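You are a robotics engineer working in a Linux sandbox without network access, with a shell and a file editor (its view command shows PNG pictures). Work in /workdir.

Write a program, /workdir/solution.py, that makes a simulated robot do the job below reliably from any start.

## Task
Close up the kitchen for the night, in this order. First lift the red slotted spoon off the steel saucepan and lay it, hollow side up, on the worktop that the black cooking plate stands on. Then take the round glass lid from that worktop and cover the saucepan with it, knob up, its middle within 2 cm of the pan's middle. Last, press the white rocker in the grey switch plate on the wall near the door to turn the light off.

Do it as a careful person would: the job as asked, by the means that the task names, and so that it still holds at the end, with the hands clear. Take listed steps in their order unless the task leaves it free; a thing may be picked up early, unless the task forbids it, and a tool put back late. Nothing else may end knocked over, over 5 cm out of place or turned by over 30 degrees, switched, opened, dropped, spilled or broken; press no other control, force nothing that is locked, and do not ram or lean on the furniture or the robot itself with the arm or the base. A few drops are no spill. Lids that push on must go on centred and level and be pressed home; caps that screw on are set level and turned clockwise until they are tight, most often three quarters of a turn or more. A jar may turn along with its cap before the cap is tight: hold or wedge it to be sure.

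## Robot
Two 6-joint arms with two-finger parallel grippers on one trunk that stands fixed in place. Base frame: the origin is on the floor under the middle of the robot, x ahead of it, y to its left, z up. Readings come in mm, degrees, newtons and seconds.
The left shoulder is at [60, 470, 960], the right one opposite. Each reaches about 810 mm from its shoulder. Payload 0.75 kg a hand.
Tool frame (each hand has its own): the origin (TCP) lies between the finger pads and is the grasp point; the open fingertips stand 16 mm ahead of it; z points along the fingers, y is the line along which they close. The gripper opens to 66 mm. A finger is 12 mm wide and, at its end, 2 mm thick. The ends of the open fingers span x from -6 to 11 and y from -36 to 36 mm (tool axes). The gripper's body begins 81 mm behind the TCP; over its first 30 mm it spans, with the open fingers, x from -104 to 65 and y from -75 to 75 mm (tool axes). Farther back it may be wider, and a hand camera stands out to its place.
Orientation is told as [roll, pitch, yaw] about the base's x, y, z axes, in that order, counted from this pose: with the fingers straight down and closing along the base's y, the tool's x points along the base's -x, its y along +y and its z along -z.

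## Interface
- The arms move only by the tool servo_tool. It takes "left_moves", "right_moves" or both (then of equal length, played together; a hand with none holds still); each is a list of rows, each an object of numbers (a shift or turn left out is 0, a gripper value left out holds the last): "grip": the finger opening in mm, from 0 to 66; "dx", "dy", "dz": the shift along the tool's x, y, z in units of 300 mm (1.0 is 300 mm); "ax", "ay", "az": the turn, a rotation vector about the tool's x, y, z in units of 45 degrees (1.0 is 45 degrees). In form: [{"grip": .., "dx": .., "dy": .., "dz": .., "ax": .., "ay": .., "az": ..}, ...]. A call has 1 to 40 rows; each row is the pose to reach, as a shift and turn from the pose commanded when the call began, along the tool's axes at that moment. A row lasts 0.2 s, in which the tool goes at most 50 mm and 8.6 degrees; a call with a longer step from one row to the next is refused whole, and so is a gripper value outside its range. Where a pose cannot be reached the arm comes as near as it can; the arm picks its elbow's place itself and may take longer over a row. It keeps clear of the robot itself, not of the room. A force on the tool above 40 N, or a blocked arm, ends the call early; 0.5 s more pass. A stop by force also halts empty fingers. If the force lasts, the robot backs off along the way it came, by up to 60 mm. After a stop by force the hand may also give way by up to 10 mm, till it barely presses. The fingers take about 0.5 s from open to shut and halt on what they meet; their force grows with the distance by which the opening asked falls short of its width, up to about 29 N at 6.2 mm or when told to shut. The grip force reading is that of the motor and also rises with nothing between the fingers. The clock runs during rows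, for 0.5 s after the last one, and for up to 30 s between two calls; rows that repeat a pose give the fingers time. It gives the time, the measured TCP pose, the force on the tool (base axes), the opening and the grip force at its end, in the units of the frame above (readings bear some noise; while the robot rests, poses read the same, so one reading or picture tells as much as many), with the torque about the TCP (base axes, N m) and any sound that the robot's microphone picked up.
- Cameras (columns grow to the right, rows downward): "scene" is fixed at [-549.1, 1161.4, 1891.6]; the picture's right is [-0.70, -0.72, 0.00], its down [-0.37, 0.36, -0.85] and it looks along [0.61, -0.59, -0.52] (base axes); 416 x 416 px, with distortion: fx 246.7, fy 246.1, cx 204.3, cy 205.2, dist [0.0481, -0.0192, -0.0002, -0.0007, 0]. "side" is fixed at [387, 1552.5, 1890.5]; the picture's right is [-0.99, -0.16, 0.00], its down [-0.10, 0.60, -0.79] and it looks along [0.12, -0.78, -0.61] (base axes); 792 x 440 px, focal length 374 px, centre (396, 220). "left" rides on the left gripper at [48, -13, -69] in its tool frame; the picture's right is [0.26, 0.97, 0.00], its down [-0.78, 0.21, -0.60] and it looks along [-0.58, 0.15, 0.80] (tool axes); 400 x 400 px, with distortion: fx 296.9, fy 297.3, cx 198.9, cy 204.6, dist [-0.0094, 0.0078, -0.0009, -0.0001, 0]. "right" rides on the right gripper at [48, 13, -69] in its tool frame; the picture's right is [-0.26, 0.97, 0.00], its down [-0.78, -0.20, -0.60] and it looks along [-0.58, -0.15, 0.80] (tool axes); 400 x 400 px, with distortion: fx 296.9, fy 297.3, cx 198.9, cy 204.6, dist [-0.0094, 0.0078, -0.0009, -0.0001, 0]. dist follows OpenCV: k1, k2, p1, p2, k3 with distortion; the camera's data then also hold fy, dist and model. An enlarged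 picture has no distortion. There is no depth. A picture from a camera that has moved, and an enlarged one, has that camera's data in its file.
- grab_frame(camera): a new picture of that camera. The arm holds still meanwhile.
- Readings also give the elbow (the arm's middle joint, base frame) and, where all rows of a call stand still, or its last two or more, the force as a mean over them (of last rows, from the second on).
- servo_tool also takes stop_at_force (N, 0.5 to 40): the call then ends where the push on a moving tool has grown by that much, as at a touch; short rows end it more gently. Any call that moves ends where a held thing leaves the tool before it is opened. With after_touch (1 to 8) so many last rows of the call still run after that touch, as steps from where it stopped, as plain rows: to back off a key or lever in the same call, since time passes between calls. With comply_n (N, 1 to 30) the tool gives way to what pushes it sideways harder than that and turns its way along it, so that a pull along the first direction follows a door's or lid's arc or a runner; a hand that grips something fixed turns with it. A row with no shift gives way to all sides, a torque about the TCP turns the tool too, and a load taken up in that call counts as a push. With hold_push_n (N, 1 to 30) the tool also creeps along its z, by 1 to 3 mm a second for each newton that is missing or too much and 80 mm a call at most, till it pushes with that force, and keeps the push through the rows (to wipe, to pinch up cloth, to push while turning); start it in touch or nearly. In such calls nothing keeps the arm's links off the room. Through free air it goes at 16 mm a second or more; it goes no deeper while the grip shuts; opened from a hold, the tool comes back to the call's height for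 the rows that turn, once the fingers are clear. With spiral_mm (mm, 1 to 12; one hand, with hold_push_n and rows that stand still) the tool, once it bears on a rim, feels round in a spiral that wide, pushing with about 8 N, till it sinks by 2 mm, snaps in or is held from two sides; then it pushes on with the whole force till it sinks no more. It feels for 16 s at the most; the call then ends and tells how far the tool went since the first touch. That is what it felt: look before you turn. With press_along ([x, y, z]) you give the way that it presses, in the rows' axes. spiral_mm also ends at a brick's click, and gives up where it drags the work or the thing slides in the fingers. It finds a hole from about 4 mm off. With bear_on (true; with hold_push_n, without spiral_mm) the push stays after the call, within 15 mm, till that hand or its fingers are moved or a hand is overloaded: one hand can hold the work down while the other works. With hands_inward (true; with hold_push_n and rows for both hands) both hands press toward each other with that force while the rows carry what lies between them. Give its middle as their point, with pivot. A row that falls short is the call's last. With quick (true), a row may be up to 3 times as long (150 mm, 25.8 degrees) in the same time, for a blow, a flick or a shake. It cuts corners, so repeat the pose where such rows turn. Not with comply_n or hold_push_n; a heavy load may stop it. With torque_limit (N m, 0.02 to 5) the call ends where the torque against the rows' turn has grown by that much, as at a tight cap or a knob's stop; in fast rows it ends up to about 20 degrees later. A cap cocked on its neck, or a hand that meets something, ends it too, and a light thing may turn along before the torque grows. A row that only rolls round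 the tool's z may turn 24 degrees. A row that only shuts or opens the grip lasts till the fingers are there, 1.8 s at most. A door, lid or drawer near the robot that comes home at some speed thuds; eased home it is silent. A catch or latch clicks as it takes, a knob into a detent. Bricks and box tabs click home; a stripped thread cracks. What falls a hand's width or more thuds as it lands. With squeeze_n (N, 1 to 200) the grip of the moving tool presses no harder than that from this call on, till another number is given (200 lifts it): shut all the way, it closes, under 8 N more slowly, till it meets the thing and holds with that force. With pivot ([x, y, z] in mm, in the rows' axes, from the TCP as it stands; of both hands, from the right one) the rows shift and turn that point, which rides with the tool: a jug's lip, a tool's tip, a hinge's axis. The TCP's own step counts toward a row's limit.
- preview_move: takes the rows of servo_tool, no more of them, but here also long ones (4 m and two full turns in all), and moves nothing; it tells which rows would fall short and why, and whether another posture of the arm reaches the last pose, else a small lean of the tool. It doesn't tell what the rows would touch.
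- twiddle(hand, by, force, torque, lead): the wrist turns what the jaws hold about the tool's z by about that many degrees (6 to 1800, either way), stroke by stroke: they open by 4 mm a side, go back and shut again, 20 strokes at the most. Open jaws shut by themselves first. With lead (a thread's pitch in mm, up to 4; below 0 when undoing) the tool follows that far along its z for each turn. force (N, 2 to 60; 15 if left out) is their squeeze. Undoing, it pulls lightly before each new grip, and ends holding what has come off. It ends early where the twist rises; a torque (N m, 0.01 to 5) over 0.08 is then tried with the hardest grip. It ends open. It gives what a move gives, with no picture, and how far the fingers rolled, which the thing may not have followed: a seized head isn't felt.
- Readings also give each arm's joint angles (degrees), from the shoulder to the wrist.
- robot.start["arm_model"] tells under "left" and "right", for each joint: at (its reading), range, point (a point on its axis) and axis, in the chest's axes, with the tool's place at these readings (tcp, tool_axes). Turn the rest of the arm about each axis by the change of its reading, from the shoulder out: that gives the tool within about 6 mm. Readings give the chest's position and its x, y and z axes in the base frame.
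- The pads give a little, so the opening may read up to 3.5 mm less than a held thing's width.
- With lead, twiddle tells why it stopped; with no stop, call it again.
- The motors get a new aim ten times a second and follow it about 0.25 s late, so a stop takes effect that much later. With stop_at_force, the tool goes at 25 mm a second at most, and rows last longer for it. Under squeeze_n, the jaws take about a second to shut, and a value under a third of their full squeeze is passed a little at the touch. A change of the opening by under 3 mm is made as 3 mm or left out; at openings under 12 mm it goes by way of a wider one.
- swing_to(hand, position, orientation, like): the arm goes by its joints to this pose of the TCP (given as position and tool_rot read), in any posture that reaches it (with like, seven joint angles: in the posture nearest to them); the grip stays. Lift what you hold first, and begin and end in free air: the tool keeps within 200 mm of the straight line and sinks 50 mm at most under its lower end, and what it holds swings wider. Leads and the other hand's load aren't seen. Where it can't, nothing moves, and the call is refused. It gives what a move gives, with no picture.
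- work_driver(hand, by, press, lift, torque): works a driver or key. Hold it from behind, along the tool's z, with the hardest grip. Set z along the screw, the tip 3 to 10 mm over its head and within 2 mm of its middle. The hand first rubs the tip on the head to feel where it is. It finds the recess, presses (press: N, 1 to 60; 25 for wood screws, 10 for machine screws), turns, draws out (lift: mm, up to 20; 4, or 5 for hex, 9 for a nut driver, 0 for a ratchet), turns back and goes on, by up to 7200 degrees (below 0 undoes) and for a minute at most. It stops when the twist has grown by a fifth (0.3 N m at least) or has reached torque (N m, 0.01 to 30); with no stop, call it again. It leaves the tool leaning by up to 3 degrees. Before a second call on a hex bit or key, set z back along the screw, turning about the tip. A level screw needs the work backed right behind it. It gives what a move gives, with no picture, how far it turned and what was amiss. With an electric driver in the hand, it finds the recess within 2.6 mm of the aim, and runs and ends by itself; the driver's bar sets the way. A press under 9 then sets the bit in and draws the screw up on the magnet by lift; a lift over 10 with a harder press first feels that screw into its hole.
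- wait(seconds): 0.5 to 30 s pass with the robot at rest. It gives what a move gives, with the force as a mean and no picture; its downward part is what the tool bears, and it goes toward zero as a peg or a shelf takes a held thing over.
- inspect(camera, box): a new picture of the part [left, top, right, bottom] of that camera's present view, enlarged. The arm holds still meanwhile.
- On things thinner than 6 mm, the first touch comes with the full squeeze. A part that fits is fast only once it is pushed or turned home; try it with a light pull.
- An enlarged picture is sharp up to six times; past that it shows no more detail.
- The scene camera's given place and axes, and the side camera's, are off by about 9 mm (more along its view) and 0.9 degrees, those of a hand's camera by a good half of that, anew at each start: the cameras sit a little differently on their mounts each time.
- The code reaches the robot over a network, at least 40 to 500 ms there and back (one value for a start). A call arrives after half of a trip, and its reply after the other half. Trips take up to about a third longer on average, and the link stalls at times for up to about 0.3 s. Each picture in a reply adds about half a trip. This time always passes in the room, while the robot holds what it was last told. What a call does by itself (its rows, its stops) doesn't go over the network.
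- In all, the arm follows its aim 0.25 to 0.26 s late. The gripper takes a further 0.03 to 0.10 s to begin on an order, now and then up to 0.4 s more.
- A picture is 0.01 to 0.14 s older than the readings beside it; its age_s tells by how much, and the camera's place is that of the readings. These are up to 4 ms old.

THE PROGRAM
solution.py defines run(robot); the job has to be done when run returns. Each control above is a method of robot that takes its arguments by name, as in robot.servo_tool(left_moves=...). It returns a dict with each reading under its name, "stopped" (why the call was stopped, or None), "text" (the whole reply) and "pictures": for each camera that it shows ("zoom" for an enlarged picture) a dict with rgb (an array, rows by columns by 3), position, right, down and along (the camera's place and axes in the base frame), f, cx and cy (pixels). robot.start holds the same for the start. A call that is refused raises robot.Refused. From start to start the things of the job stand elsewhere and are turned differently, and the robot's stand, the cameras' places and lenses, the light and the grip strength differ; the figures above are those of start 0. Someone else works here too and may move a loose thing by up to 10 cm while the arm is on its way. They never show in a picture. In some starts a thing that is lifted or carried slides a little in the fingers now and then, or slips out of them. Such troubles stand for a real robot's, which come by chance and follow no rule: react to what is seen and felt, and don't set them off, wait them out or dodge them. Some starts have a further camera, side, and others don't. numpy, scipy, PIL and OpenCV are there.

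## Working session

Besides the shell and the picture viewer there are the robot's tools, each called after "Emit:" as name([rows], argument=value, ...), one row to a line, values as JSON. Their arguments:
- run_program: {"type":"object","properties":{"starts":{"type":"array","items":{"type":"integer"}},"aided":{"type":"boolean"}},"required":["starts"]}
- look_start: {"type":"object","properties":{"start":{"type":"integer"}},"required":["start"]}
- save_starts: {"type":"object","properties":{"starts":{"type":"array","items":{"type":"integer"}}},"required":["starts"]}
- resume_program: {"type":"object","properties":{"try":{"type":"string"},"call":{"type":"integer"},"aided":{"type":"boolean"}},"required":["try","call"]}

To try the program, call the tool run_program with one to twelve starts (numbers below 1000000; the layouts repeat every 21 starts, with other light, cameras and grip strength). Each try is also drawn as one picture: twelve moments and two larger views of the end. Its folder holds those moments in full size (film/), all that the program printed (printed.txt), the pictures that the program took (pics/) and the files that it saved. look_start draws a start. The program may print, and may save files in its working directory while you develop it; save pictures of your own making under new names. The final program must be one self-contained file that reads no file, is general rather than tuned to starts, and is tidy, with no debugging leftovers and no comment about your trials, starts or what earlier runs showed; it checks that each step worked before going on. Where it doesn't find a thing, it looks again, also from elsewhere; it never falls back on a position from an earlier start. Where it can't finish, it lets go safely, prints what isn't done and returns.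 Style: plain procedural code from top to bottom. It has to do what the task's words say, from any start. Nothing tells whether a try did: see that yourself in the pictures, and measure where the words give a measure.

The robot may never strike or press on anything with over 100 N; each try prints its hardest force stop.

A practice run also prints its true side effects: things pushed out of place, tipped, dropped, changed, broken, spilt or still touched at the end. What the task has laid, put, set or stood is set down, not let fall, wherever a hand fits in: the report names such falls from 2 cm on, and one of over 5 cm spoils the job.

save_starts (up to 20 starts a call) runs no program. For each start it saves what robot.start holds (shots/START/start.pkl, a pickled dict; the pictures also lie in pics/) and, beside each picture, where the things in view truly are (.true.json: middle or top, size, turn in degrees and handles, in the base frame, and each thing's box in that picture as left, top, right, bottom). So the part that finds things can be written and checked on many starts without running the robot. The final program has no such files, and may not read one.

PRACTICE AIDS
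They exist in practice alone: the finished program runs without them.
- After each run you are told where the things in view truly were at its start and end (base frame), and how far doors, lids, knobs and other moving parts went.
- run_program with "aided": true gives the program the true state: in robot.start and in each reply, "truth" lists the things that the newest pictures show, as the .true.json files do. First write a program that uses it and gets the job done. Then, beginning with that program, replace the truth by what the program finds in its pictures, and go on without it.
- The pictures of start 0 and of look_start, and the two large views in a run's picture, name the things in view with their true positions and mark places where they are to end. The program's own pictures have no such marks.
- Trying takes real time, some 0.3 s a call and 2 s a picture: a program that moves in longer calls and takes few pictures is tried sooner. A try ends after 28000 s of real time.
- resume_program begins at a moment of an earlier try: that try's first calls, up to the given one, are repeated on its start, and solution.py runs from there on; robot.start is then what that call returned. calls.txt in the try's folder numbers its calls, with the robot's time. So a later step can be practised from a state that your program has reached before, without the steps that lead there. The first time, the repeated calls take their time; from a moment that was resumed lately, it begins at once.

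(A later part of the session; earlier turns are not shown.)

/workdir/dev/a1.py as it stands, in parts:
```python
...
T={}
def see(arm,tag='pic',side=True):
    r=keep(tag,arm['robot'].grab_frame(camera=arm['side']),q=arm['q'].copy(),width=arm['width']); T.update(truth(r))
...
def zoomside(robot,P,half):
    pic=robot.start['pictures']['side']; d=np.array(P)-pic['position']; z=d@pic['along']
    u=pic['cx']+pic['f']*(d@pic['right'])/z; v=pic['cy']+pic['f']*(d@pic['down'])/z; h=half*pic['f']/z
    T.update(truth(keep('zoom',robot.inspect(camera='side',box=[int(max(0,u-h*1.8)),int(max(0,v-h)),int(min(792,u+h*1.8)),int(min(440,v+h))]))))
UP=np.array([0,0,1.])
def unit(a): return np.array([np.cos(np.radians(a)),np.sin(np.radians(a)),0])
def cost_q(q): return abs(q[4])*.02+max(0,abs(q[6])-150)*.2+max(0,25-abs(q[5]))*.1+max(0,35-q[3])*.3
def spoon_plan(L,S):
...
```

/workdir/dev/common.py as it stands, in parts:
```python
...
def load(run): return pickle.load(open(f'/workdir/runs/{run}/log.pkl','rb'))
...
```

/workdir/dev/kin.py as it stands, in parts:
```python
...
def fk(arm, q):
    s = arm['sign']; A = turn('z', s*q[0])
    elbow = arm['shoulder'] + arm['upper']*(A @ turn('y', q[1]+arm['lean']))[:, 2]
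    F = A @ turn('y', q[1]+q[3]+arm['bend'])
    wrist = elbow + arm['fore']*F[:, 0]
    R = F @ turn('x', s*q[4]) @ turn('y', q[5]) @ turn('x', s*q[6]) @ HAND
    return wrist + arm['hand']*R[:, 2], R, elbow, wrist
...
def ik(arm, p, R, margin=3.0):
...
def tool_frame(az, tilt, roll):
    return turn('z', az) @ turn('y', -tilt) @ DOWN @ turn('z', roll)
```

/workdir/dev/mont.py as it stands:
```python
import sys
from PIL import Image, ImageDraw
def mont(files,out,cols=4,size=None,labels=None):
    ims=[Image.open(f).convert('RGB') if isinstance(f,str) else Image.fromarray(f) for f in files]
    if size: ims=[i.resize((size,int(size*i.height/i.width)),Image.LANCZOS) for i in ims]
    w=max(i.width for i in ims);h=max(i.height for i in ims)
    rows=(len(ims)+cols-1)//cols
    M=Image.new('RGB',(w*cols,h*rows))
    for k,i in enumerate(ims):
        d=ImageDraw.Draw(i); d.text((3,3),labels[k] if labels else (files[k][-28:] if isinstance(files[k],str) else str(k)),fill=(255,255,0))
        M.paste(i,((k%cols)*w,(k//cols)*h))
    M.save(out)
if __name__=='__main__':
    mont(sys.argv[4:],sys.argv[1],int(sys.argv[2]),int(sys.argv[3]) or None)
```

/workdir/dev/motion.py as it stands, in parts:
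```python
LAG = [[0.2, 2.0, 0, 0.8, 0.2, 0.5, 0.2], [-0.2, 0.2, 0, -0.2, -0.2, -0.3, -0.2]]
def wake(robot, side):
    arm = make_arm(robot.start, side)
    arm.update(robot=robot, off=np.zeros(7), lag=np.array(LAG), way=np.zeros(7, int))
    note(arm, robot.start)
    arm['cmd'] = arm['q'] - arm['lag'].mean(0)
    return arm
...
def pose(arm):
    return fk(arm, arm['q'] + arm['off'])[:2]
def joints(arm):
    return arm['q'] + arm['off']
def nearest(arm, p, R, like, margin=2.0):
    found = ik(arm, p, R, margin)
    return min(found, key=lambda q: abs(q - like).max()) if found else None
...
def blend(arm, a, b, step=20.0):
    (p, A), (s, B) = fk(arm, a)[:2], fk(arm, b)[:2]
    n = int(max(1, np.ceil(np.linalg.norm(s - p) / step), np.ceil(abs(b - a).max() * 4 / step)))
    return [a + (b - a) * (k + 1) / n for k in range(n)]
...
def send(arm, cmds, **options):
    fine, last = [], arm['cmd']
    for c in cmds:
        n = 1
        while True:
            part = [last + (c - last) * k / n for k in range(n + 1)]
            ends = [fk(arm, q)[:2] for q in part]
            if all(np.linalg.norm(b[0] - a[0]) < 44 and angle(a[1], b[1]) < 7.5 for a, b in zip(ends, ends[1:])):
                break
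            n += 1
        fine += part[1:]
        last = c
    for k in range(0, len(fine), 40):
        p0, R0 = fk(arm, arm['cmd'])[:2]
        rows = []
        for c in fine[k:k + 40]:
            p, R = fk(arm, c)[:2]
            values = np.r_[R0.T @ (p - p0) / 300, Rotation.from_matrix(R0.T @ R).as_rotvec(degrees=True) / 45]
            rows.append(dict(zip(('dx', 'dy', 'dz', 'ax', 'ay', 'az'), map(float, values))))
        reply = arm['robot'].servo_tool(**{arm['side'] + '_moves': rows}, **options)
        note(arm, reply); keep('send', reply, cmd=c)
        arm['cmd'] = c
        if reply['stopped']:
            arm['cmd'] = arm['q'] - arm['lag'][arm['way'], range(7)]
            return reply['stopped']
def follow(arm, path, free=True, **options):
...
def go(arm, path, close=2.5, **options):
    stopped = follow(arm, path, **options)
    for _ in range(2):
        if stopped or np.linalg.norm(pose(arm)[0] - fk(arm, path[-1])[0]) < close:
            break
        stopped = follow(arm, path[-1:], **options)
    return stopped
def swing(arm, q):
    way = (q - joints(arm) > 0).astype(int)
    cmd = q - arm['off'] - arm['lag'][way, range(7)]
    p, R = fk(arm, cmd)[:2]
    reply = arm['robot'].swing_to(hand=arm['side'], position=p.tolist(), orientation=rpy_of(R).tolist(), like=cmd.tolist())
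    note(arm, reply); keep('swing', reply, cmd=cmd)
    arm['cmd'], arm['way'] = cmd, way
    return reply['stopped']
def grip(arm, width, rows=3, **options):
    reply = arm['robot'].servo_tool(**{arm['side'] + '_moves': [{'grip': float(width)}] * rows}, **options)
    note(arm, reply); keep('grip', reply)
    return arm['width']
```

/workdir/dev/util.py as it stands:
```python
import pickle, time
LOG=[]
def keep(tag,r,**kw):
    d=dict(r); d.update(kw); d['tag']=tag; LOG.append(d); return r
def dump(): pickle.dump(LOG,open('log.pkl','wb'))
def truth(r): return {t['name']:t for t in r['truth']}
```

```bash
cd /workdir; python3 - <<'E'
s=open('dev/a1.py').read()
head=s[:s.index('def cost_q')]
open('dev/a2.py','w').write(head+'''
def plane_q(arm,az,r,z,tilt,roll=0):
    p=arm['shoulder']*[1,1,0]+unit(az)*r+UP*z
    return nearest(arm,p,tool_frame(az,tilt,roll),np.array([arm['sign']*az,-50,0,130,0,60,0]))
def run(robot):
    keep('start',robot.start); T.update(truth(robot.start)); L=wake(robot,'left'); R=wake(robot,'right')
    try:
        for az,r,z,tilt in ((0,400,1300,50),(35,460,1280,42),(50,540,1250,48),(20,420,1290,40)):
            c=[q for roll in (165,-165,195,-195) for q in ik(L,L['shoulder']*[1,1,0]+unit(az)*r+UP*z,tool_frame(az,tilt,roll)) if abs(q[4])<90 and abs(q[0])<90]
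            q=max(c,key=lambda q:(fk(L,q)[1]@[48,-13,0])[2]); print(q); swing(L,q); see(L,'over')
        sw=np.array(T['light switch rocker']['handles'][0]); d=sw-R['shoulder']; az=np.degrees(np.arctan2(d[1],d[0])); r=np.hypot(d[0],d[1])
        for a in (0,-45,-90):
            q=plane_q(R,a,30,1270,55); print(q); swing(R,q); see(R,'sw')
        swing(R,plane_q(R,az,r-100,1240,60)); see(R,'sw')
        go(R,blend(R,joints(R),plane_q(R,az,r-50,1230,60))); see(R,'sw'); zoomside(robot,sw,300)
        grip(R,0); see(R,'sw')
        for d in (25,18,14,10,6,2,-2):
            follow(R,blend(R,joints(R),plane_q(R,az,r-d,1231,60),4),free=False); see(R,'press'); rp=R['reply']
            print(d,pose(R)[0]-sw,R['force'],T['light switch rocker']['now'],[k for k in rp if 'sound' in k],[l for l in rp['text'].split('\\n') if ':' not in l or 'sound' in l])
            if T['light switch rocker']['now']<0: print(rp['text'][-300:]); break
        go(R,blend(R,joints(R),plane_q(R,az,r-60,1230,60))); grip(R,66); see(R,'sw')
        swing(R,plane_q(R,-90,30,1270,55)); see(R,'sw'); keep('pic',robot.grab_frame(camera='scene'))
    except Exception as e:
        import traceback; traceback.print_exc()
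    dump()
''')
E
cat dev/kin.py dev/util.py dev/motion.py dev/a2.py > solution.py
```

```text
(no output)
```

Emit:
run_program(starts=[2,17], aided=true)

```text
start 2: the program ran to its end; ended at 8 s after 9 calls; force stops 0; side effects: none; picture: runs/008_start2/film.png
truly, at the start (base frame, mm): slotted spoon middle [592.0, 418.0, 1078.0], turned 31.0 degrees; right sink unit worktop top [588.0, 678.0, 910.0], turned -90.0 degrees; saucepan lid middle [489.0, 870.0, 939.0], turned -93.0 degrees; saucepan middle [530.0, 443.0, 1024.0], turned 171.0 degrees; light switch rocker middle [0.0, -635.0, 1243.0], turned to 7.0 degrees (shut -7.0, open 7.0); induction plate heat dial middle [397.0, 420.0, 947.0], turned to 210.0 degrees (shut 210.0, open 0.0); induction plate middle [573.0, 500.0, 942.0], turned -90.0 degrees
truly, at the end (base frame, mm): slotted spoon middle [592.0, 418.0, 1078.0], turned 31.0 degrees; right sink unit worktop top [588.0, 678.0, 910.0], turned -90.0 degrees; saucepan lid middle [489.0, 870.0, 939.0], turned -93.0 degrees; saucepan middle [530.0, 443.0, 1024.0], turned 171.0 degrees; light switch rocker middle [0.0, -635.0, 1243.0], turned to 7.0 degrees (shut -7.0, open 7.0); induction plate middle [573.0, 500.0, 942.0], turned -90.0 degrees; induction plate heat dial middle [397.0, 420.0, 947.0], turned to 210.0 degrees (shut 210.0, open 0.0)
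truly, parts that move: light switch rocker turns from -7 (shut) to 7 (open) degrees: 7 at the start, 7 to 7 on the way, 7 at the end; induction plate heat dial turns from 210 (shut) to 0 (open) degrees: 210 at the start, 210 to 210 on the way, 210 at the end
[ -0.  -12.2   0.   69.4  -0.   72.8 165. ]
[-35.    4.2   0.   50.4   0.   83.4 165. ]
[-50.   13.9   0.   46.9   0.   71.3 165. ]
[-20.   -1.3   0.   54.   -0.   87.3 165. ]
[  0.  -70.9   0.   96.7   0.   99.2   0. ]
Traceback (most recent call last):
  File "solution.py", line 178, in run
    q=plane_q(R,a,30,1270,55); print(q); swing(R,q); see(R,'sw')
                                         ~~~~~^^^^^
  File "solution.py", line 142, in swing
    reply = arm['robot'].swing_to(hand=arm['side'], position=p.tolist(), orientation=rpy_of(R).tolist(), like=cmd.tolist())
Refused: it found no way there; nothing moved

start 17: the program ran to its end; ended at 12 s after 9 calls; force stops 0; side effects: none; picture: runs/008_start17/film.png
truly, at the start (base frame, mm): slotted spoon middle [688.0, 358.0, 1078.0], turned 42.0 degrees; right sink unit worktop top [688.0, 578.0, 910.0], turned -90.0 degrees; saucepan lid middle [508.0, 883.0, 939.0], turned 27.0 degrees; saucepan middle [623.0, 371.0, 1024.0], turned -178.0 degrees; light switch rocker middle [100.0, -735.0, 1243.0], turned to 7.0 degrees (shut -7.0, open 7.0); induction plate heat dial middle [497.0, 320.0, 947.0], turned to 210.0 degrees (shut 210.0, open 0.0); induction plate middle [673.0, 400.0, 942.0], turned -90.0 degrees
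truly, at the end (base frame, mm): slotted spoon middle [688.0, 358.0, 1078.0], turned 42.0 degrees; right sink unit worktop top [688.0, 578.0, 910.0], turned -90.0 degrees; saucepan lid middle [508.0, 883.0, 939.0], turned 27.0 degrees; saucepan middle [623.0, 371.0, 1024.0], turned -178.0 degrees; light switch rocker middle [100.0, -735.0, 1243.0], turned to 7.0 degrees (shut -7.0, open 7.0)
truly, parts that move: light switch rocker turns from -7 (shut) to 7 (open) degrees: 7 at the start, 7 to 7 on the way, 7 at the end; induction plate heat dial turns from 210 (shut) to 0 (open) degrees: 210 at the start, 210 to 210 on the way, 210 at the end
[ -0.  -12.2   0.   69.4  -0.   72.8 165. ]
[-35.    4.3   0.   50.4   0.   83.3 165. ]
[-50.   13.9   0.   46.8   0.   71.3 165. ]
[-20.   -1.3   0.   54.   -0.   87.3 165. ]
[  0.  -70.9   0.   96.7   0.   99.2   0. ]
Traceback (most recent call last):
  File "solution.py", line 178, in run
    q=plane_q(R,a,30,1270,55); print(q); swing(R,q); see(R,'sw')
                                         ~~~~~^^^^^
  File "solution.py", line 142, in swing
    reply = arm['robot'].swing_to(hand=arm['side'], position=p.tolist(), orientation=rpy_of(R).tolist(), like=cmd.tolist())
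Refused: it found no way there; nothing moved
```

```bash
cd /workdir; python3 - <<'E'
import sys; sys.path.insert(0,'dev')
from common import *
ims=[]
for s in (1,3,8,19):
    st=pickle.load(open(f'shots/{s}/start.pkl','rb')); ims.append(cv2.resize(st['pictures']['scene']['rgb'],(400,400)))
for r in ('008_start2','008_start17'):
    ims+=[l['pictures']['left']['rgb'] for l in load(r) if l['tag']=='over']
mont(ims,'/tmp/m.png',4,380)
E
```

```text
(no output)
```

View /tmp/m.png

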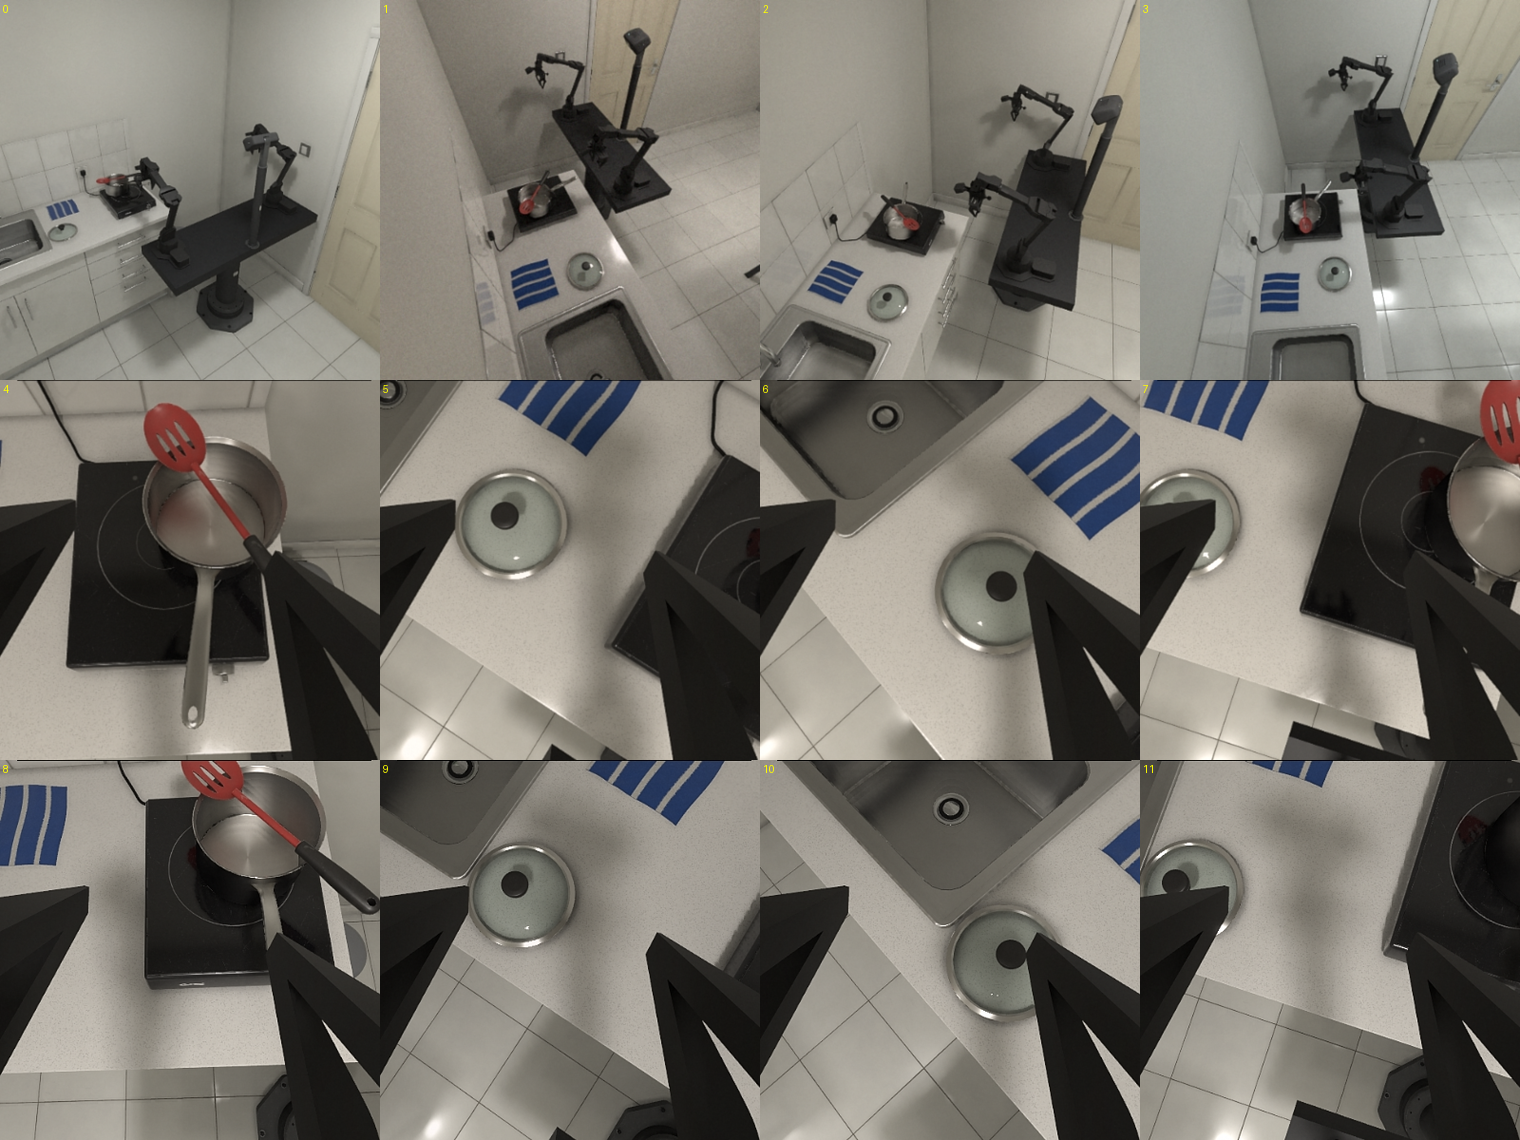

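```bash
cd /workdir; python3 - <<'E'
s=open('dev/a2.py').read()
a=s.index("        for az,r,z,tilt in"); b=s.index("        sw=np.array")
s=s[:a]+s[b:]
s=s.replace("""        for a in (0,-45,-90):
            q=plane_q(R,a,30,1270,55); print(q); swing(R,q); see(R,'sw')
        swing(R,plane_q(R,az,r-100,1240,60)); see(R,'sw')
""","""        def tr(q):
            try: swing(R,q); print('swing ok',q,R['q'])
            except robot.Refused as e:
                print('refused',q,e); st=go(R,blend(R,joints(R),q)); print(' rows',st,R['q'],R['reply']['text'][:0])
            see(R,'sw')
        for a,rr,t in ((0,240,55),(0,150,55),(0,90,55),(0,30,55),(-45,30,55),(-90,30,55)):
            tr(plane_q(R,a,rr,1270,t))
        tr(plane_q(R,az,r-100,1240,60))
""").replace("swing(R,plane_q(R,-90,30,1270,55)); see(R,'sw');","tr(plane_q(R,-90,30,1270,55));")
open('dev/a2.py','w').write(s)
E
cat dev/kin.py dev/util.py dev/motion.py dev/a2.py > solution.py
```

```text
(no output)
```

Emit:
run_program(starts=[2], aided=true)

```text
start 2: the program ran to its end; ended at 33 s after 42 calls; force stops 2, the hardest at 40 N; side effects: none; picture: runs/009_start2/film.png
truly, at the start (base frame, mm): slotted spoon middle [592.0, 418.0, 1078.0], turned 31.0 degrees; right sink unit worktop top [588.0, 678.0, 910.0], turned -90.0 degrees; saucepan lid middle [489.0, 870.0, 939.0], turned -93.0 degrees; saucepan middle [530.0, 443.0, 1024.0], turned 171.0 degrees; light switch rocker middle [0.0, -635.0, 1243.0], turned to 7.0 degrees (shut -7.0, open 7.0); induction plate heat dial middle [397.0, 420.0, 947.0], turned to 210.0 degrees (shut 210.0, open 0.0); induction plate middle [573.0, 500.0, 942.0], turned -90.0 degrees
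truly, at the end (base frame, mm): slotted spoon middle [592.0, 418.0, 1078.0], turned 31.0 degrees; right sink unit worktop top [588.0, 678.0, 910.0], turned -90.0 degrees; saucepan lid middle [489.0, 870.0, 939.0], turned -93.0 degrees; saucepan middle [530.0, 443.0, 1024.0], turned 171.0 degrees; light switch rocker middle [0.0, -635.0, 1243.0], turned to 7.0 degrees (shut -7.0, open 7.0); induction plate heat dial middle [397.0, 420.0, 947.0], turned to 210.0 degrees (shut 210.0, open 0.0); induction plate middle [573.0, 500.0, 942.0], turned -90.0 degrees
truly, parts that move: light switch rocker turns from -7 (shut) to 7 (open) degrees: 7 at the start, 7 to 7 on the way, 7 at the end; induction plate heat dial turns from 210 (shut) to 0 (open) degrees: 210 at the start, 210 to 210 on the way, 210 at the end
swing ok [  0.  -45.1   0.  100.5   0.   69.6   0. ] [  0.3 -46.4   0.  100.5  -0.3  69.7   0.4]
swing ok [  0.  -58.    0.  102.2   0.   80.8   0. ] [ -2.  -59.6   0.  102.2   1.6  80.9  -1.4]
swing ok [  0.  -65.2   0.  100.6   0.   89.6   0. ] [ -0.1 -66.9   0.  100.5  -0.1  89.8   0.1]
swing ok [  0.  -70.9   0.   96.7   0.   99.2   0. ] [  0.  -72.7   0.   96.5   0.2  99.4  -0.2]
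swing ok [-45.  -70.9   0.   96.7  -0.   99.2  -0. ] [-44.9 -72.3   0.   96.6  -0.3  99.2   0.3]
swing ok [-90.  -70.9   0.   96.7   0.   99.2   0. ] [-89.9 -72.2   0.   96.9   0.1  99.6  -0.2]
swing ok [-110.   -74.7    0.   110.6   -0.    84.1   -0. ] [-110.1  -76.4    0.   110.3    0.    84.4    0. ]
25 [ 8.4 23.8  8.7] [0.6 5.7 4. ] 7.0 [] []
18 [ 5.8 16.8  7.6] [3.4 4.9 5.5] 7.0 [] []
14 [ 5.8 16.5  8.2] [ 3.6 14.5  0.6] 7.0 [] []
10 [ 6.  15.4  7.8] [11.  28.1 -8.1] 7.0 [] []
6 [ 5.4 15.9  8.4] [-0.7  1.5  3.7] 7.0 [] []
2 [ 5.2 15.2  7.7] [10.7 33.8 -8. ] 7.0 [] []
-2 [ 5.  16.2  7.2] [-0.7  3.1 -4.3] 7.0 [] []
swing ok [-90.  -70.9   0.   96.7   0.   99.2   0. ] [-90.4 -71.    0.   96.7  -0.2  99.4  -0.2]
```

```bash
cd /workdir; python3 - <<'E'
import sys; sys.path.insert(0,'dev')
from common import *
L=load('009_start2')
z=[list(l['pictures'].values())[0]['rgb'] for l in L if l['tag'] in('zoom','sw','press')]
z=[cv2.resize(i[:,176:616],(400,400)) if i.shape[1]>400 else i for i in z]
mont([z[k] for k in (3,4,5,6,7,8,9,11,13,15,-2,-1)],'/tmp/m.png',4,380)
for l in L:
    if l.get('stopped'): print(l['stopped'])
for l in L:
    if l['tag']=='send': print(l['right_joint angles'],l['cmd'],l['right_position'],l['right_ft_force'])
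E
```

```text
stopped in row 3 (right hand): the force on the tool passed its limit at 40 N (the readings are from after the stop); the commanded pose is now the measured one
stopped in row 3 (right hand): the force on the tool passed its limit at 40 N (the readings are from after the stop); the commanded pose is now the measured one
[-109.3, -71.2, 0.0, 115.8, -0.7, 74.2, 0.6] [-109.79  -70.08    0.    115.74   -0.2    73.78    0.2 ] [17.8, -583.2, 1230.6] [4.5, 4.7, 3.2]
[-110.5, -69.6, 0.0, 115.1, 0.4, 75.2, -0.3] [-110.19  -68.76    0.    114.47    0.2    74.9    -0.2 ] [17.3, -588.0, 1229.0] [-1.9, 3.8, -12.4]
[-109.1, -66.2, 0.0, 115.5, -0.8, 70.6, 0.8] [-109.79  -65.45    0.    115.54   -0.2    70.16    0.2 ] [8.4, -610.8, 1231.4] [0.6, 5.7, 4.0]
[-106.9, -65.2, 0.0, 115.8, -2.7, 69.4, 2.1] [-109.69  -64.41    0.    115.73   -0.2    69.02   -0.2 ] [5.8, -618.0, 1231.1] [3.4, 4.9, 5.5]
[-107.0, -65.2, 0.0, 115.8, -2.6, 69.2, 2.4] [-112.78  -63.76    0.    115.65    2.5    68.45   -2.3 ] [5.8, -618.8, 1231.2] [3.6, 14.5, 0.6]
[-108.0, -65.1, 0.0, 115.9, -1.6, 69.0, 1.8] [-115.78  -62.51    0.    115.59    5.1    67.44   -4.7 ] [6.2, -619.6, 1231.1] [11.0, 28.1, -8.1]
[-110.6, -65.1, 0.0, 115.8, 0.4, 69.0, -0.7] [-117.77  -60.75    0.    114.96    6.7    66.01   -6.5 ] [5.3, -619.0, 1231.2] [-0.7, 1.5, 3.7]
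[-108.0, -65.1, 0.0, 116.0, -1.8, 68.8, 2.3] [-109.79  -61.88    0.    114.96   -0.2    66.53    0.2 ] [5.5, -619.5, 1230.9] [10.7, 33.8, -8.0]
[-107.0, -65.2, 0.0, 116.0, -2.8, 69.1, 2.9] [-109.69  -58.89    0.    114.72   -0.2    64.06   -0.2 ] [4.9, -618.7, 1230.5] [-0.7, 3.1, -4.3]
[-109.6, -73.8, 0.0, 115.4, -0.1, 76.3, 0.2] [-109.69  -73.23    0.    114.13   -0.2    76.59   -0.2 ] [24.7, -568.2, 1231.8] [-4.8, -4.2, -7.5]
[-110.1, -72.1, 0.0, 115.0, -0.2, 76.7, 0.1] [-110.08  -70.4     0.    113.67   -0.1    76.58   -0.4 ] [21.4, -573.6, 1230.2] [3.3, 2.1, -13.3]
[-110.1, -71.1, 0.0, 114.8, 0.5, 76.2, -0.4] [-109.79  -69.53    0.    113.6     0.1    75.87   -0.5 ] [21.5, -579.4, 1230.9] [-1.8, 4.7, -12.6]
```

View /tmp/m.png

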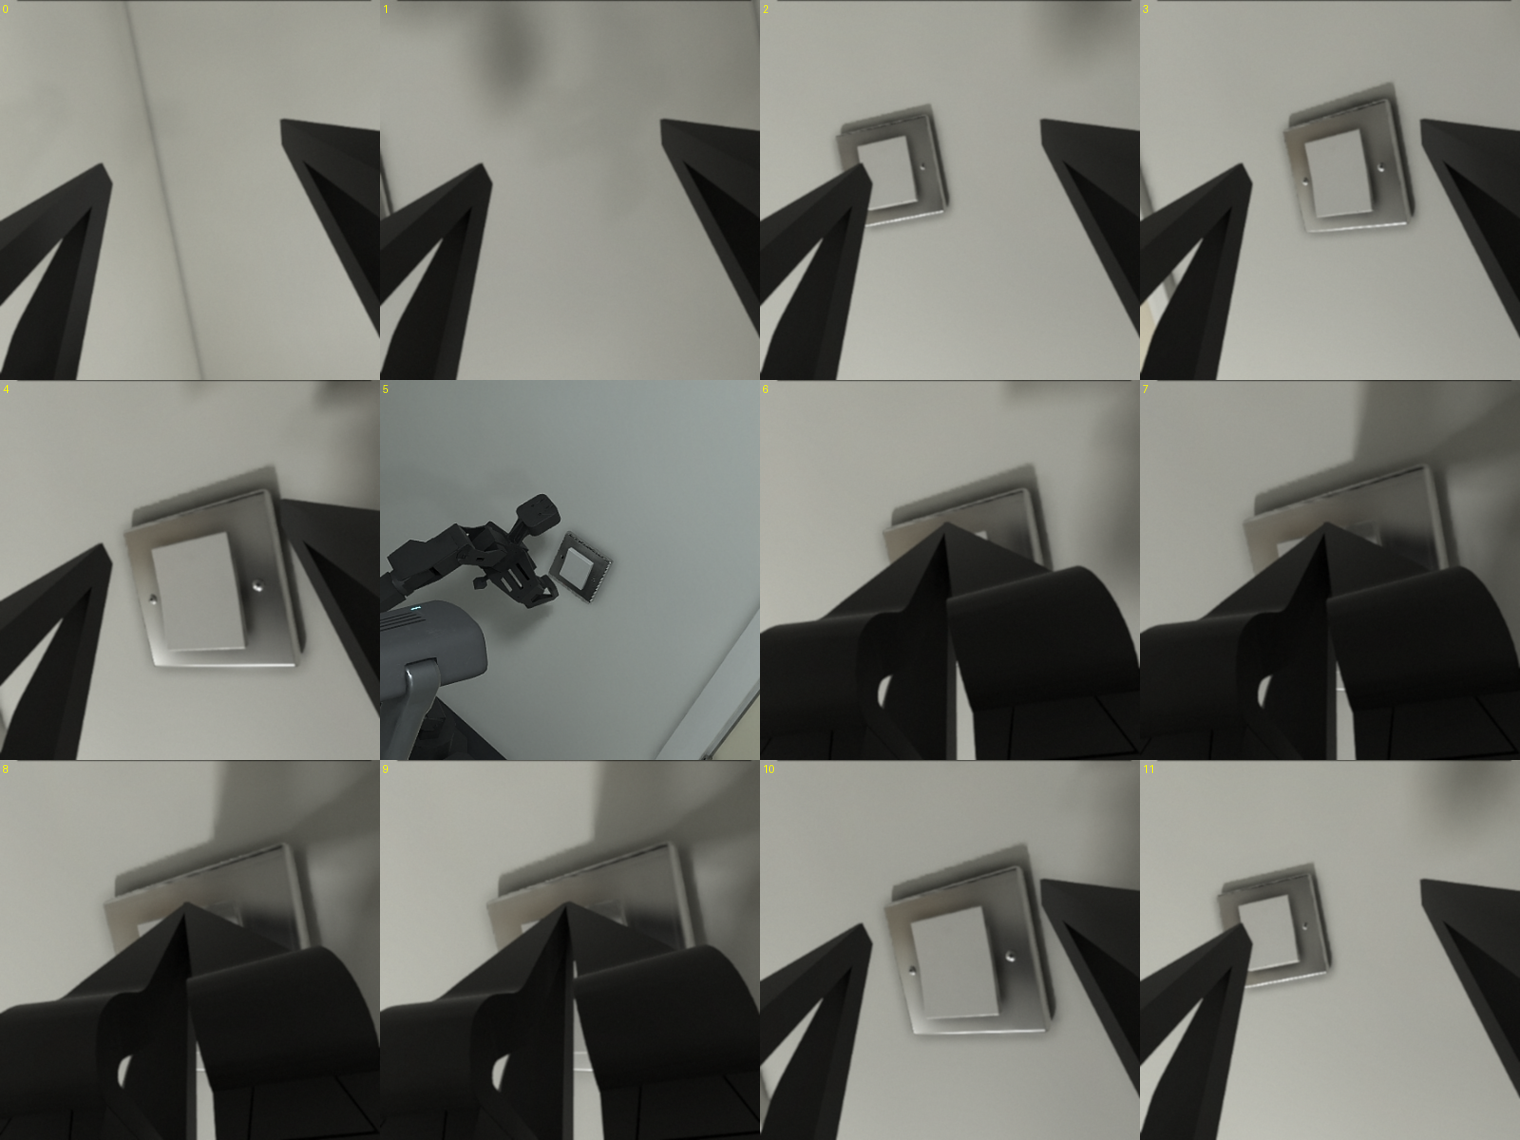

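```bash
cd /workdir; python3 - <<'E'
s=open('dev/motion.py').read()
s=s.replace("arm['cmd'] = arm['q'] - arm['lag'][arm['way'], range(7)]\n            return reply","arm['cmd'] = arm['q'].copy()\n            return reply")
open('dev/motion.py','w').write(s)
s=open('dev/a1.py').read()
head=s[:s.index('def cost_q')]
open('dev/a2.py','w').write(head+'''
def plane_q(arm,az,r,z,tilt,roll=0):
    p=arm['shoulder']*[1,1,0]+unit(az)*r+UP*z
    return nearest(arm,p,tool_frame(az,tilt,roll),np.array([arm['sign']*az,-50,0,130,0,60,0]))
def run(robot):
    keep('start',robot.start); T.update(truth(robot.start)); L=wake(robot,'left'); R=wake(robot,'right')
    try:
        sw=np.array(T['light switch rocker']['handles'][0]); d=sw-R['shoulder']; az=np.degrees(np.arctan2(d[1],d[0])); r=np.hypot(d[0],d[1])
        for a,rr,t in ((0,170,55),(0,30,55),(-90,30,55)):
            swing(R,plane_q(R,a,rr,1270,t))
        see(R,'sw')
        for da,back,z,t in ((0,100,1240,60),(12,120,1270,50),(-12,120,1210,70),(0,140,1330,40),(0,70,1260,45),(0,50,1243,60)):
            swing(R,plane_q(R,az+da,r-back,z,t)); see(R,'sw')
        for g in (50,35,20,0): grip(R,g); see(R,'fingers')
        go(R,blend(R,joints(R),plane_q(R,az,r-28,1241,60))); see(R,'press')
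        follow(R,blend(R,joints(R),plane_q(R,az,r-2,1241,60),2),free=False,stop_at_force=12); rp=R['reply']; see(R,'press')
        print(pose(R)[0]-sw,R['force'],T['light switch rocker']['now'],[l for l in rp['text'].split('\\n') if not l.startswith(('left','right','chest'))],[k for k in rp if not k.startswith(('left','right','chest'))])
        go(R,blend(R,joints(R),plane_q(R,az,r-50,1243,60))); grip(R,66); see(R,'sw')
        swing(R,plane_q(R,-90,30,1270,55)); see(R,'sw'); keep('pic',robot.grab_frame(camera='scene'))
    except Exception as e:
        import traceback; traceback.print_exc()
    dump()
''')
E
cat dev/kin.py dev/util.py dev/motion.py dev/a2.py > solution.py
```

```text
(no output)
```

Emit:
run_program(starts=[2,17,3], aided=true)

```text
start 2: the program ran to its end; ended at 0 s after 1 calls; force stops 0; side effects: none; picture: runs/010_start2/film.png
truly, at the start (base frame, mm): slotted spoon middle [592.0, 418.0, 1078.0], turned 31.0 degrees; right sink unit worktop top [588.0, 678.0, 910.0], turned -90.0 degrees; saucepan lid middle [489.0, 870.0, 939.0], turned -93.0 degrees; saucepan middle [530.0, 443.0, 1024.0], turned 171.0 degrees; light switch rocker middle [0.0, -635.0, 1243.0], turned to 7.0 degrees (shut -7.0, open 7.0); induction plate heat dial middle [397.0, 420.0, 947.0], turned to 210.0 degrees (shut 210.0, open 0.0); induction plate middle [573.0, 500.0, 942.0], turned -90.0 degrees
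truly, at the end (base frame, mm): slotted spoon middle [592.0, 418.0, 1078.0], turned 31.0 degrees; right sink unit worktop top [588.0, 678.0, 910.0], turned -90.0 degrees; saucepan lid middle [489.0, 870.0, 939.0], turned -93.0 degrees; saucepan middle [530.0, 443.0, 1024.0], turned 171.0 degrees; light switch rocker middle [0.0, -635.0, 1243.0], turned to 7.0 degrees (shut -7.0, open 7.0); induction plate heat dial middle [397.0, 420.0, 947.0], turned to 210.0 degrees (shut 210.0, open 0.0); induction plate middle [573.0, 500.0, 942.0], turned -90.0 degrees
truly, parts that move: light switch rocker turns from -7 (shut) to 7 (open) degrees: 7 at the start, 7 to 7 on the way, 7 at the end; induction plate heat dial turns from 210 (shut) to 0 (open) degrees: 210 at the start, 210 to 210 on the way, 210 at the end
Traceback (most recent call last):
  File "solution.py", line 175, in run
    swing(R,plane_q(R,a,rr,1270,t))
    ~~~~~^^^^^^^^^^^^^^^^^^^^^^^^^^
  File "solution.py", line 142, in swing
    reply = arm['robot'].swing_to(hand=arm['side'], position=p.tolist(), orientation=rpy_of(R).tolist(), like=cmd.tolist())
Refused: it found no way there; nothing moved

start 17: the program ran to its end; ended at 1 s after 1 calls; force stops 0; side effects: none; picture: runs/010_start17/film.png
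truly, at the start (base frame, mm): slotted spoon middle [688.0, 358.0, 1078.0], turned 42.0 degrees; right sink unit worktop top [688.0, 578.0, 910.0], turned -90.0 degrees; saucepan lid middle [508.0, 883.0, 939.0], turned 27.0 degrees; saucepan middle [623.0, 371.0, 1024.0], turned -178.0 degrees; light switch rocker middle [100.0, -735.0, 1243.0], turned to 7.0 degrees (shut -7.0, open 7.0); induction plate heat dial middle [497.0, 320.0, 947.0], turned to 210.0 degrees (shut 210.0, open 0.0); induction plate middle [673.0, 400.0, 942.0], turned -90.0 degrees
truly, at the end (base frame, mm): slotted spoon middle [688.0, 358.0, 1078.0], turned 42.0 degrees; right sink unit worktop top [688.0, 578.0, 910.0], turned -90.0 degrees; saucepan lid middle [508.0, 883.0, 939.0], turned 27.0 degrees; saucepan middle [623.0, 371.0, 1024.0], turned -178.0 degrees; light switch rocker middle [100.0, -735.0, 1243.0], turned to 7.0 degrees (shut -7.0, open 7.0); induction plate heat dial middle [497.0, 320.0, 947.0], turned to 210.0 degrees (shut 210.0, open 0.0); induction plate middle [673.0, 400.0, 942.0], turned -90.0 degrees
truly, parts that move: light switch rocker turns from -7 (shut) to 7 (open) degrees: 7 at the start, 7 to 7 on the way, 7 at the end; induction plate heat dial turns from 210 (shut) to 0 (open) degrees: 210 at the start, 210 to 210 on the way, 210 at the end
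Traceback (most recent call last):
  File "solution.py", line 175, in run
    swing(R,plane_q(R,a,rr,1270,t))
    ~~~~~^^^^^^^^^^^^^^^^^^^^^^^^^^
  File "solution.py", line 142, in swing
    reply = arm['robot'].swing_to(hand=arm['side'], position=p.tolist(), orientation=rpy_of(R).tolist(), like=cmd.tolist())
Refused: it found no way there; nothing moved

start 3: the program ran to its end; ended at 0 s after 1 calls; force stops 0; side effects: none; picture: runs/010_start3/film.png
truly, at the start (base frame, mm): slotted spoon middle [646.0, 471.0, 1078.0], turned 48.0 degrees; right sink unit worktop top [638.0, 628.0, 910.0], turned -90.0 degrees; saucepan lid middle [552.0, 905.0, 939.0], turned -23.0 degrees; saucepan middle [579.0, 477.0, 1024.0], turned -172.0 degrees; light switch rocker middle [50.0, -685.0, 1243.0], turned to 7.0 degrees (shut -7.0, open 7.0); induction plate middle [623.0, 450.0, 942.0], turned -90.0 degrees
truly, at the end (base frame, mm): slotted spoon middle [646.0, 471.0, 1078.0], turned 48.0 degrees; right sink unit worktop top [638.0, 628.0, 910.0], turned -90.0 degrees; saucepan lid middle [552.0, 905.0, 939.0], turned -23.0 degrees; saucepan middle [579.0, 477.0, 1024.0], turned -172.0 degrees; light switch rocker middle [50.0, -685.0, 1243.0], turned to 7.0 degrees (shut -7.0, open 7.0); induction plate middle [623.0, 450.0, 942.0], turned -90.0 degrees
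truly, parts that move: light switch rocker turns from -7 (shut) to 7 (open) degrees: 7 at the start, 7 to 7 on the way, 7 at the end
Traceback (most recent call last):
  File "solution.py", line 175, in run
    swing(R,plane_q(R,a,rr,1270,t))
    ~~~~~^^^^^^^^^^^^^^^^^^^^^^^^^^
  File "solution.py", line 142, in swing
    reply = arm['robot'].swing_to(hand=arm['side'], position=p.tolist(), orientation=rpy_of(R).tolist(), like=cmd.tolist())
Refused: it found no way there; nothing moved
```

```bash
cd /workdir; python3 - <<'E'
s=open('dev/motion.py').read()
s=s.replace("LAG = [[0.2, 2.0, 0, 0.8, 0.2, 0.5, 0.2], [-0.2, 0.2, 0, -0.2, -0.2, -0.3, -0.2]]","LAG = [[0.2, 1.7, 0, 0.8, 0.2, 0.5, 0.2], [-0.2, 0.3, 0, -0.1, -0.2, -0.3, -0.2], [0] * 7]")
s=s.replace("way=np.zeros(7, int))","way=np.full(7, 2))").replace("arm['cmd'] = arm['q'] - arm['lag'].mean(0)","arm['cmd'] = arm['q'].copy()")
s=s.replace("arm['cmd'] = arm['q'].copy()\n            return reply","arm['cmd'], arm['way'] = arm['q'].copy(), np.full(7, 2)\n            return reply")
a=s.index('def swing'); b=s.index('def grip')
s=s[:a]+"def swing(arm, q):\n    return follow(arm, blend(arm, joints(arm), q, 30))\n"+s[b:]
open('dev/motion.py','w').write(s)
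s=open('dev/a2.py').read()
s=s.replace("swing(R,plane_q(R,a,rr,1270,t))","swing(R,plane_q(R,a,rr,1270,t)); print(R['q'],R['q']-R['cmd'])").replace("((0,170,55),(0,30,55)","((0,30,55)")
open('dev/a2.py','w').write(s)
E
cat dev/kin.py dev/util.py dev/motion.py dev/a2.py > solution.py
```

```text
(no output)
```

Emit:
run_program(starts=[2,17], aided=true)

```text
start 2: the program ran to its end; ended at 36 s after 36 calls; force stops 0; side effects: none; picture: runs/011_start2/film.png
truly, at the start (base frame, mm): slotted spoon middle [592.0, 418.0, 1078.0], turned 31.0 degrees; right sink unit worktop top [588.0, 678.0, 910.0], turned -90.0 degrees; saucepan lid middle [489.0, 870.0, 939.0], turned -93.0 degrees; saucepan middle [530.0, 443.0, 1024.0], turned 171.0 degrees; light switch rocker middle [0.0, -635.0, 1243.0], turned to 7.0 degrees (shut -7.0, open 7.0); induction plate heat dial middle [397.0, 420.0, 947.0], turned to 210.0 degrees (shut 210.0, open 0.0); induction plate middle [573.0, 500.0, 942.0], turned -90.0 degrees
truly, at the end (base frame, mm): slotted spoon middle [592.0, 418.0, 1078.0], turned 31.0 degrees; right sink unit worktop top [588.0, 678.0, 910.0], turned -90.0 degrees; saucepan lid middle [489.0, 870.0, 939.0], turned -93.0 degrees; saucepan middle [530.0, 443.0, 1024.0], turned 171.0 degrees; light switch rocker middle [0.0, -635.0, 1243.0], turned to 7.0 degrees (shut -7.0, open 7.0); induction plate heat dial middle [397.0, 420.0, 947.0], turned to 210.0 degrees (shut 210.0, open 0.0); induction plate middle [573.0, 500.0, 942.0], turned -90.0 degrees
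truly, parts that move: light switch rocker turns from -7 (shut) to 7 (open) degrees: 7 at the start, 7 to 7 on the way, 7 at the end; induction plate heat dial turns from 210 (shut) to 0 (open) degrees: 210 at the start, 210 to 210 on the way, 210 at the end
[  0.1 -73.1   0.   96.9  -0.1  98.8   0. ] [ 0.1 -0.5  0.   0.1 -0.1  0.1  0. ]
[-87.9 -72.2   0.   96.3  -0.9  99.8   1.5] [ 2.3 -1.   0.   0.4 -1.   0.3  1.5]
[ 3.9 18.1 17.7] [-0.4 -0.1 -5.4] 7.0 ['time: 27.6', "stopped in row 9 (right hand): the force on the tool changed by as much as was asked; the commanded pose now lies on the row's line, as far along as the tool got"] ['stopped', 'text', 'time', 'stopped in row 9 (right hand)', 'truth', 'pictures']

start 17: the program ran to its end; ended at 98 s after 43 calls; force stops 0; side effects: none; picture: runs/011_start17/film.png
truly, at the start (base frame, mm): slotted spoon middle [688.0, 358.0, 1078.0], turned 42.0 degrees; right sink unit worktop top [688.0, 578.0, 910.0], turned -90.0 degrees; saucepan lid middle [508.0, 883.0, 939.0], turned 27.0 degrees; saucepan middle [623.0, 371.0, 1024.0], turned -178.0 degrees; light switch rocker middle [100.0, -735.0, 1243.0], turned to 7.0 degrees (shut -7.0, open 7.0); induction plate heat dial middle [497.0, 320.0, 947.0], turned to 210.0 degrees (shut 210.0, open 0.0); induction plate middle [673.0, 400.0, 942.0], turned -90.0 degrees
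truly, at the end (base frame, mm): slotted spoon middle [688.0, 358.0, 1078.0], turned 42.0 degrees; right sink unit worktop top [688.0, 578.0, 910.0], turned -90.0 degrees; saucepan lid middle [508.0, 883.0, 939.0], turned 27.0 degrees; saucepan middle [623.0, 371.0, 1024.0], turned -178.0 degrees; light switch rocker middle [100.0, -735.0, 1243.0], turned to 7.0 degrees (shut -7.0, open 7.0); induction plate heat dial middle [497.0, 320.0, 947.0], turned to 210.0 degrees (shut 210.0, open 0.0); induction plate middle [673.0, 400.0, 942.0], turned -90.0 degrees
truly, parts that move: light switch rocker turns from -7 (shut) to 7 (open) degrees: 7 at the start, 7 to 7 on the way, 7 at the end; induction plate heat dial turns from 210 (shut) to 0 (open) degrees: 210 at the start, 210 to 210 on the way, 210 at the end
[  0.7 -72.6   0.   96.6  -0.7  99.    0.1] [ 0.7  0.   0.  -0.2 -0.7  0.3  0.3]
[-87.8 -72.5   0.   96.9  -0.7  99.6   1.1] [ 2.4 -1.3  0.   0.  -0.9  0.1  1.4]
[-427.2  423.7  303.4] [ 1.2  0.4 -2.6] 7.0 ['time: 57.7', "stopped in row 5 (right hand): the force on the tool changed by as much as was asked; the commanded pose now lies on the row's line, as far along as the tool got"] ['stopped', 'text', 'time', 'stopped in row 5 (right hand)', 'truth', 'pictures']
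```

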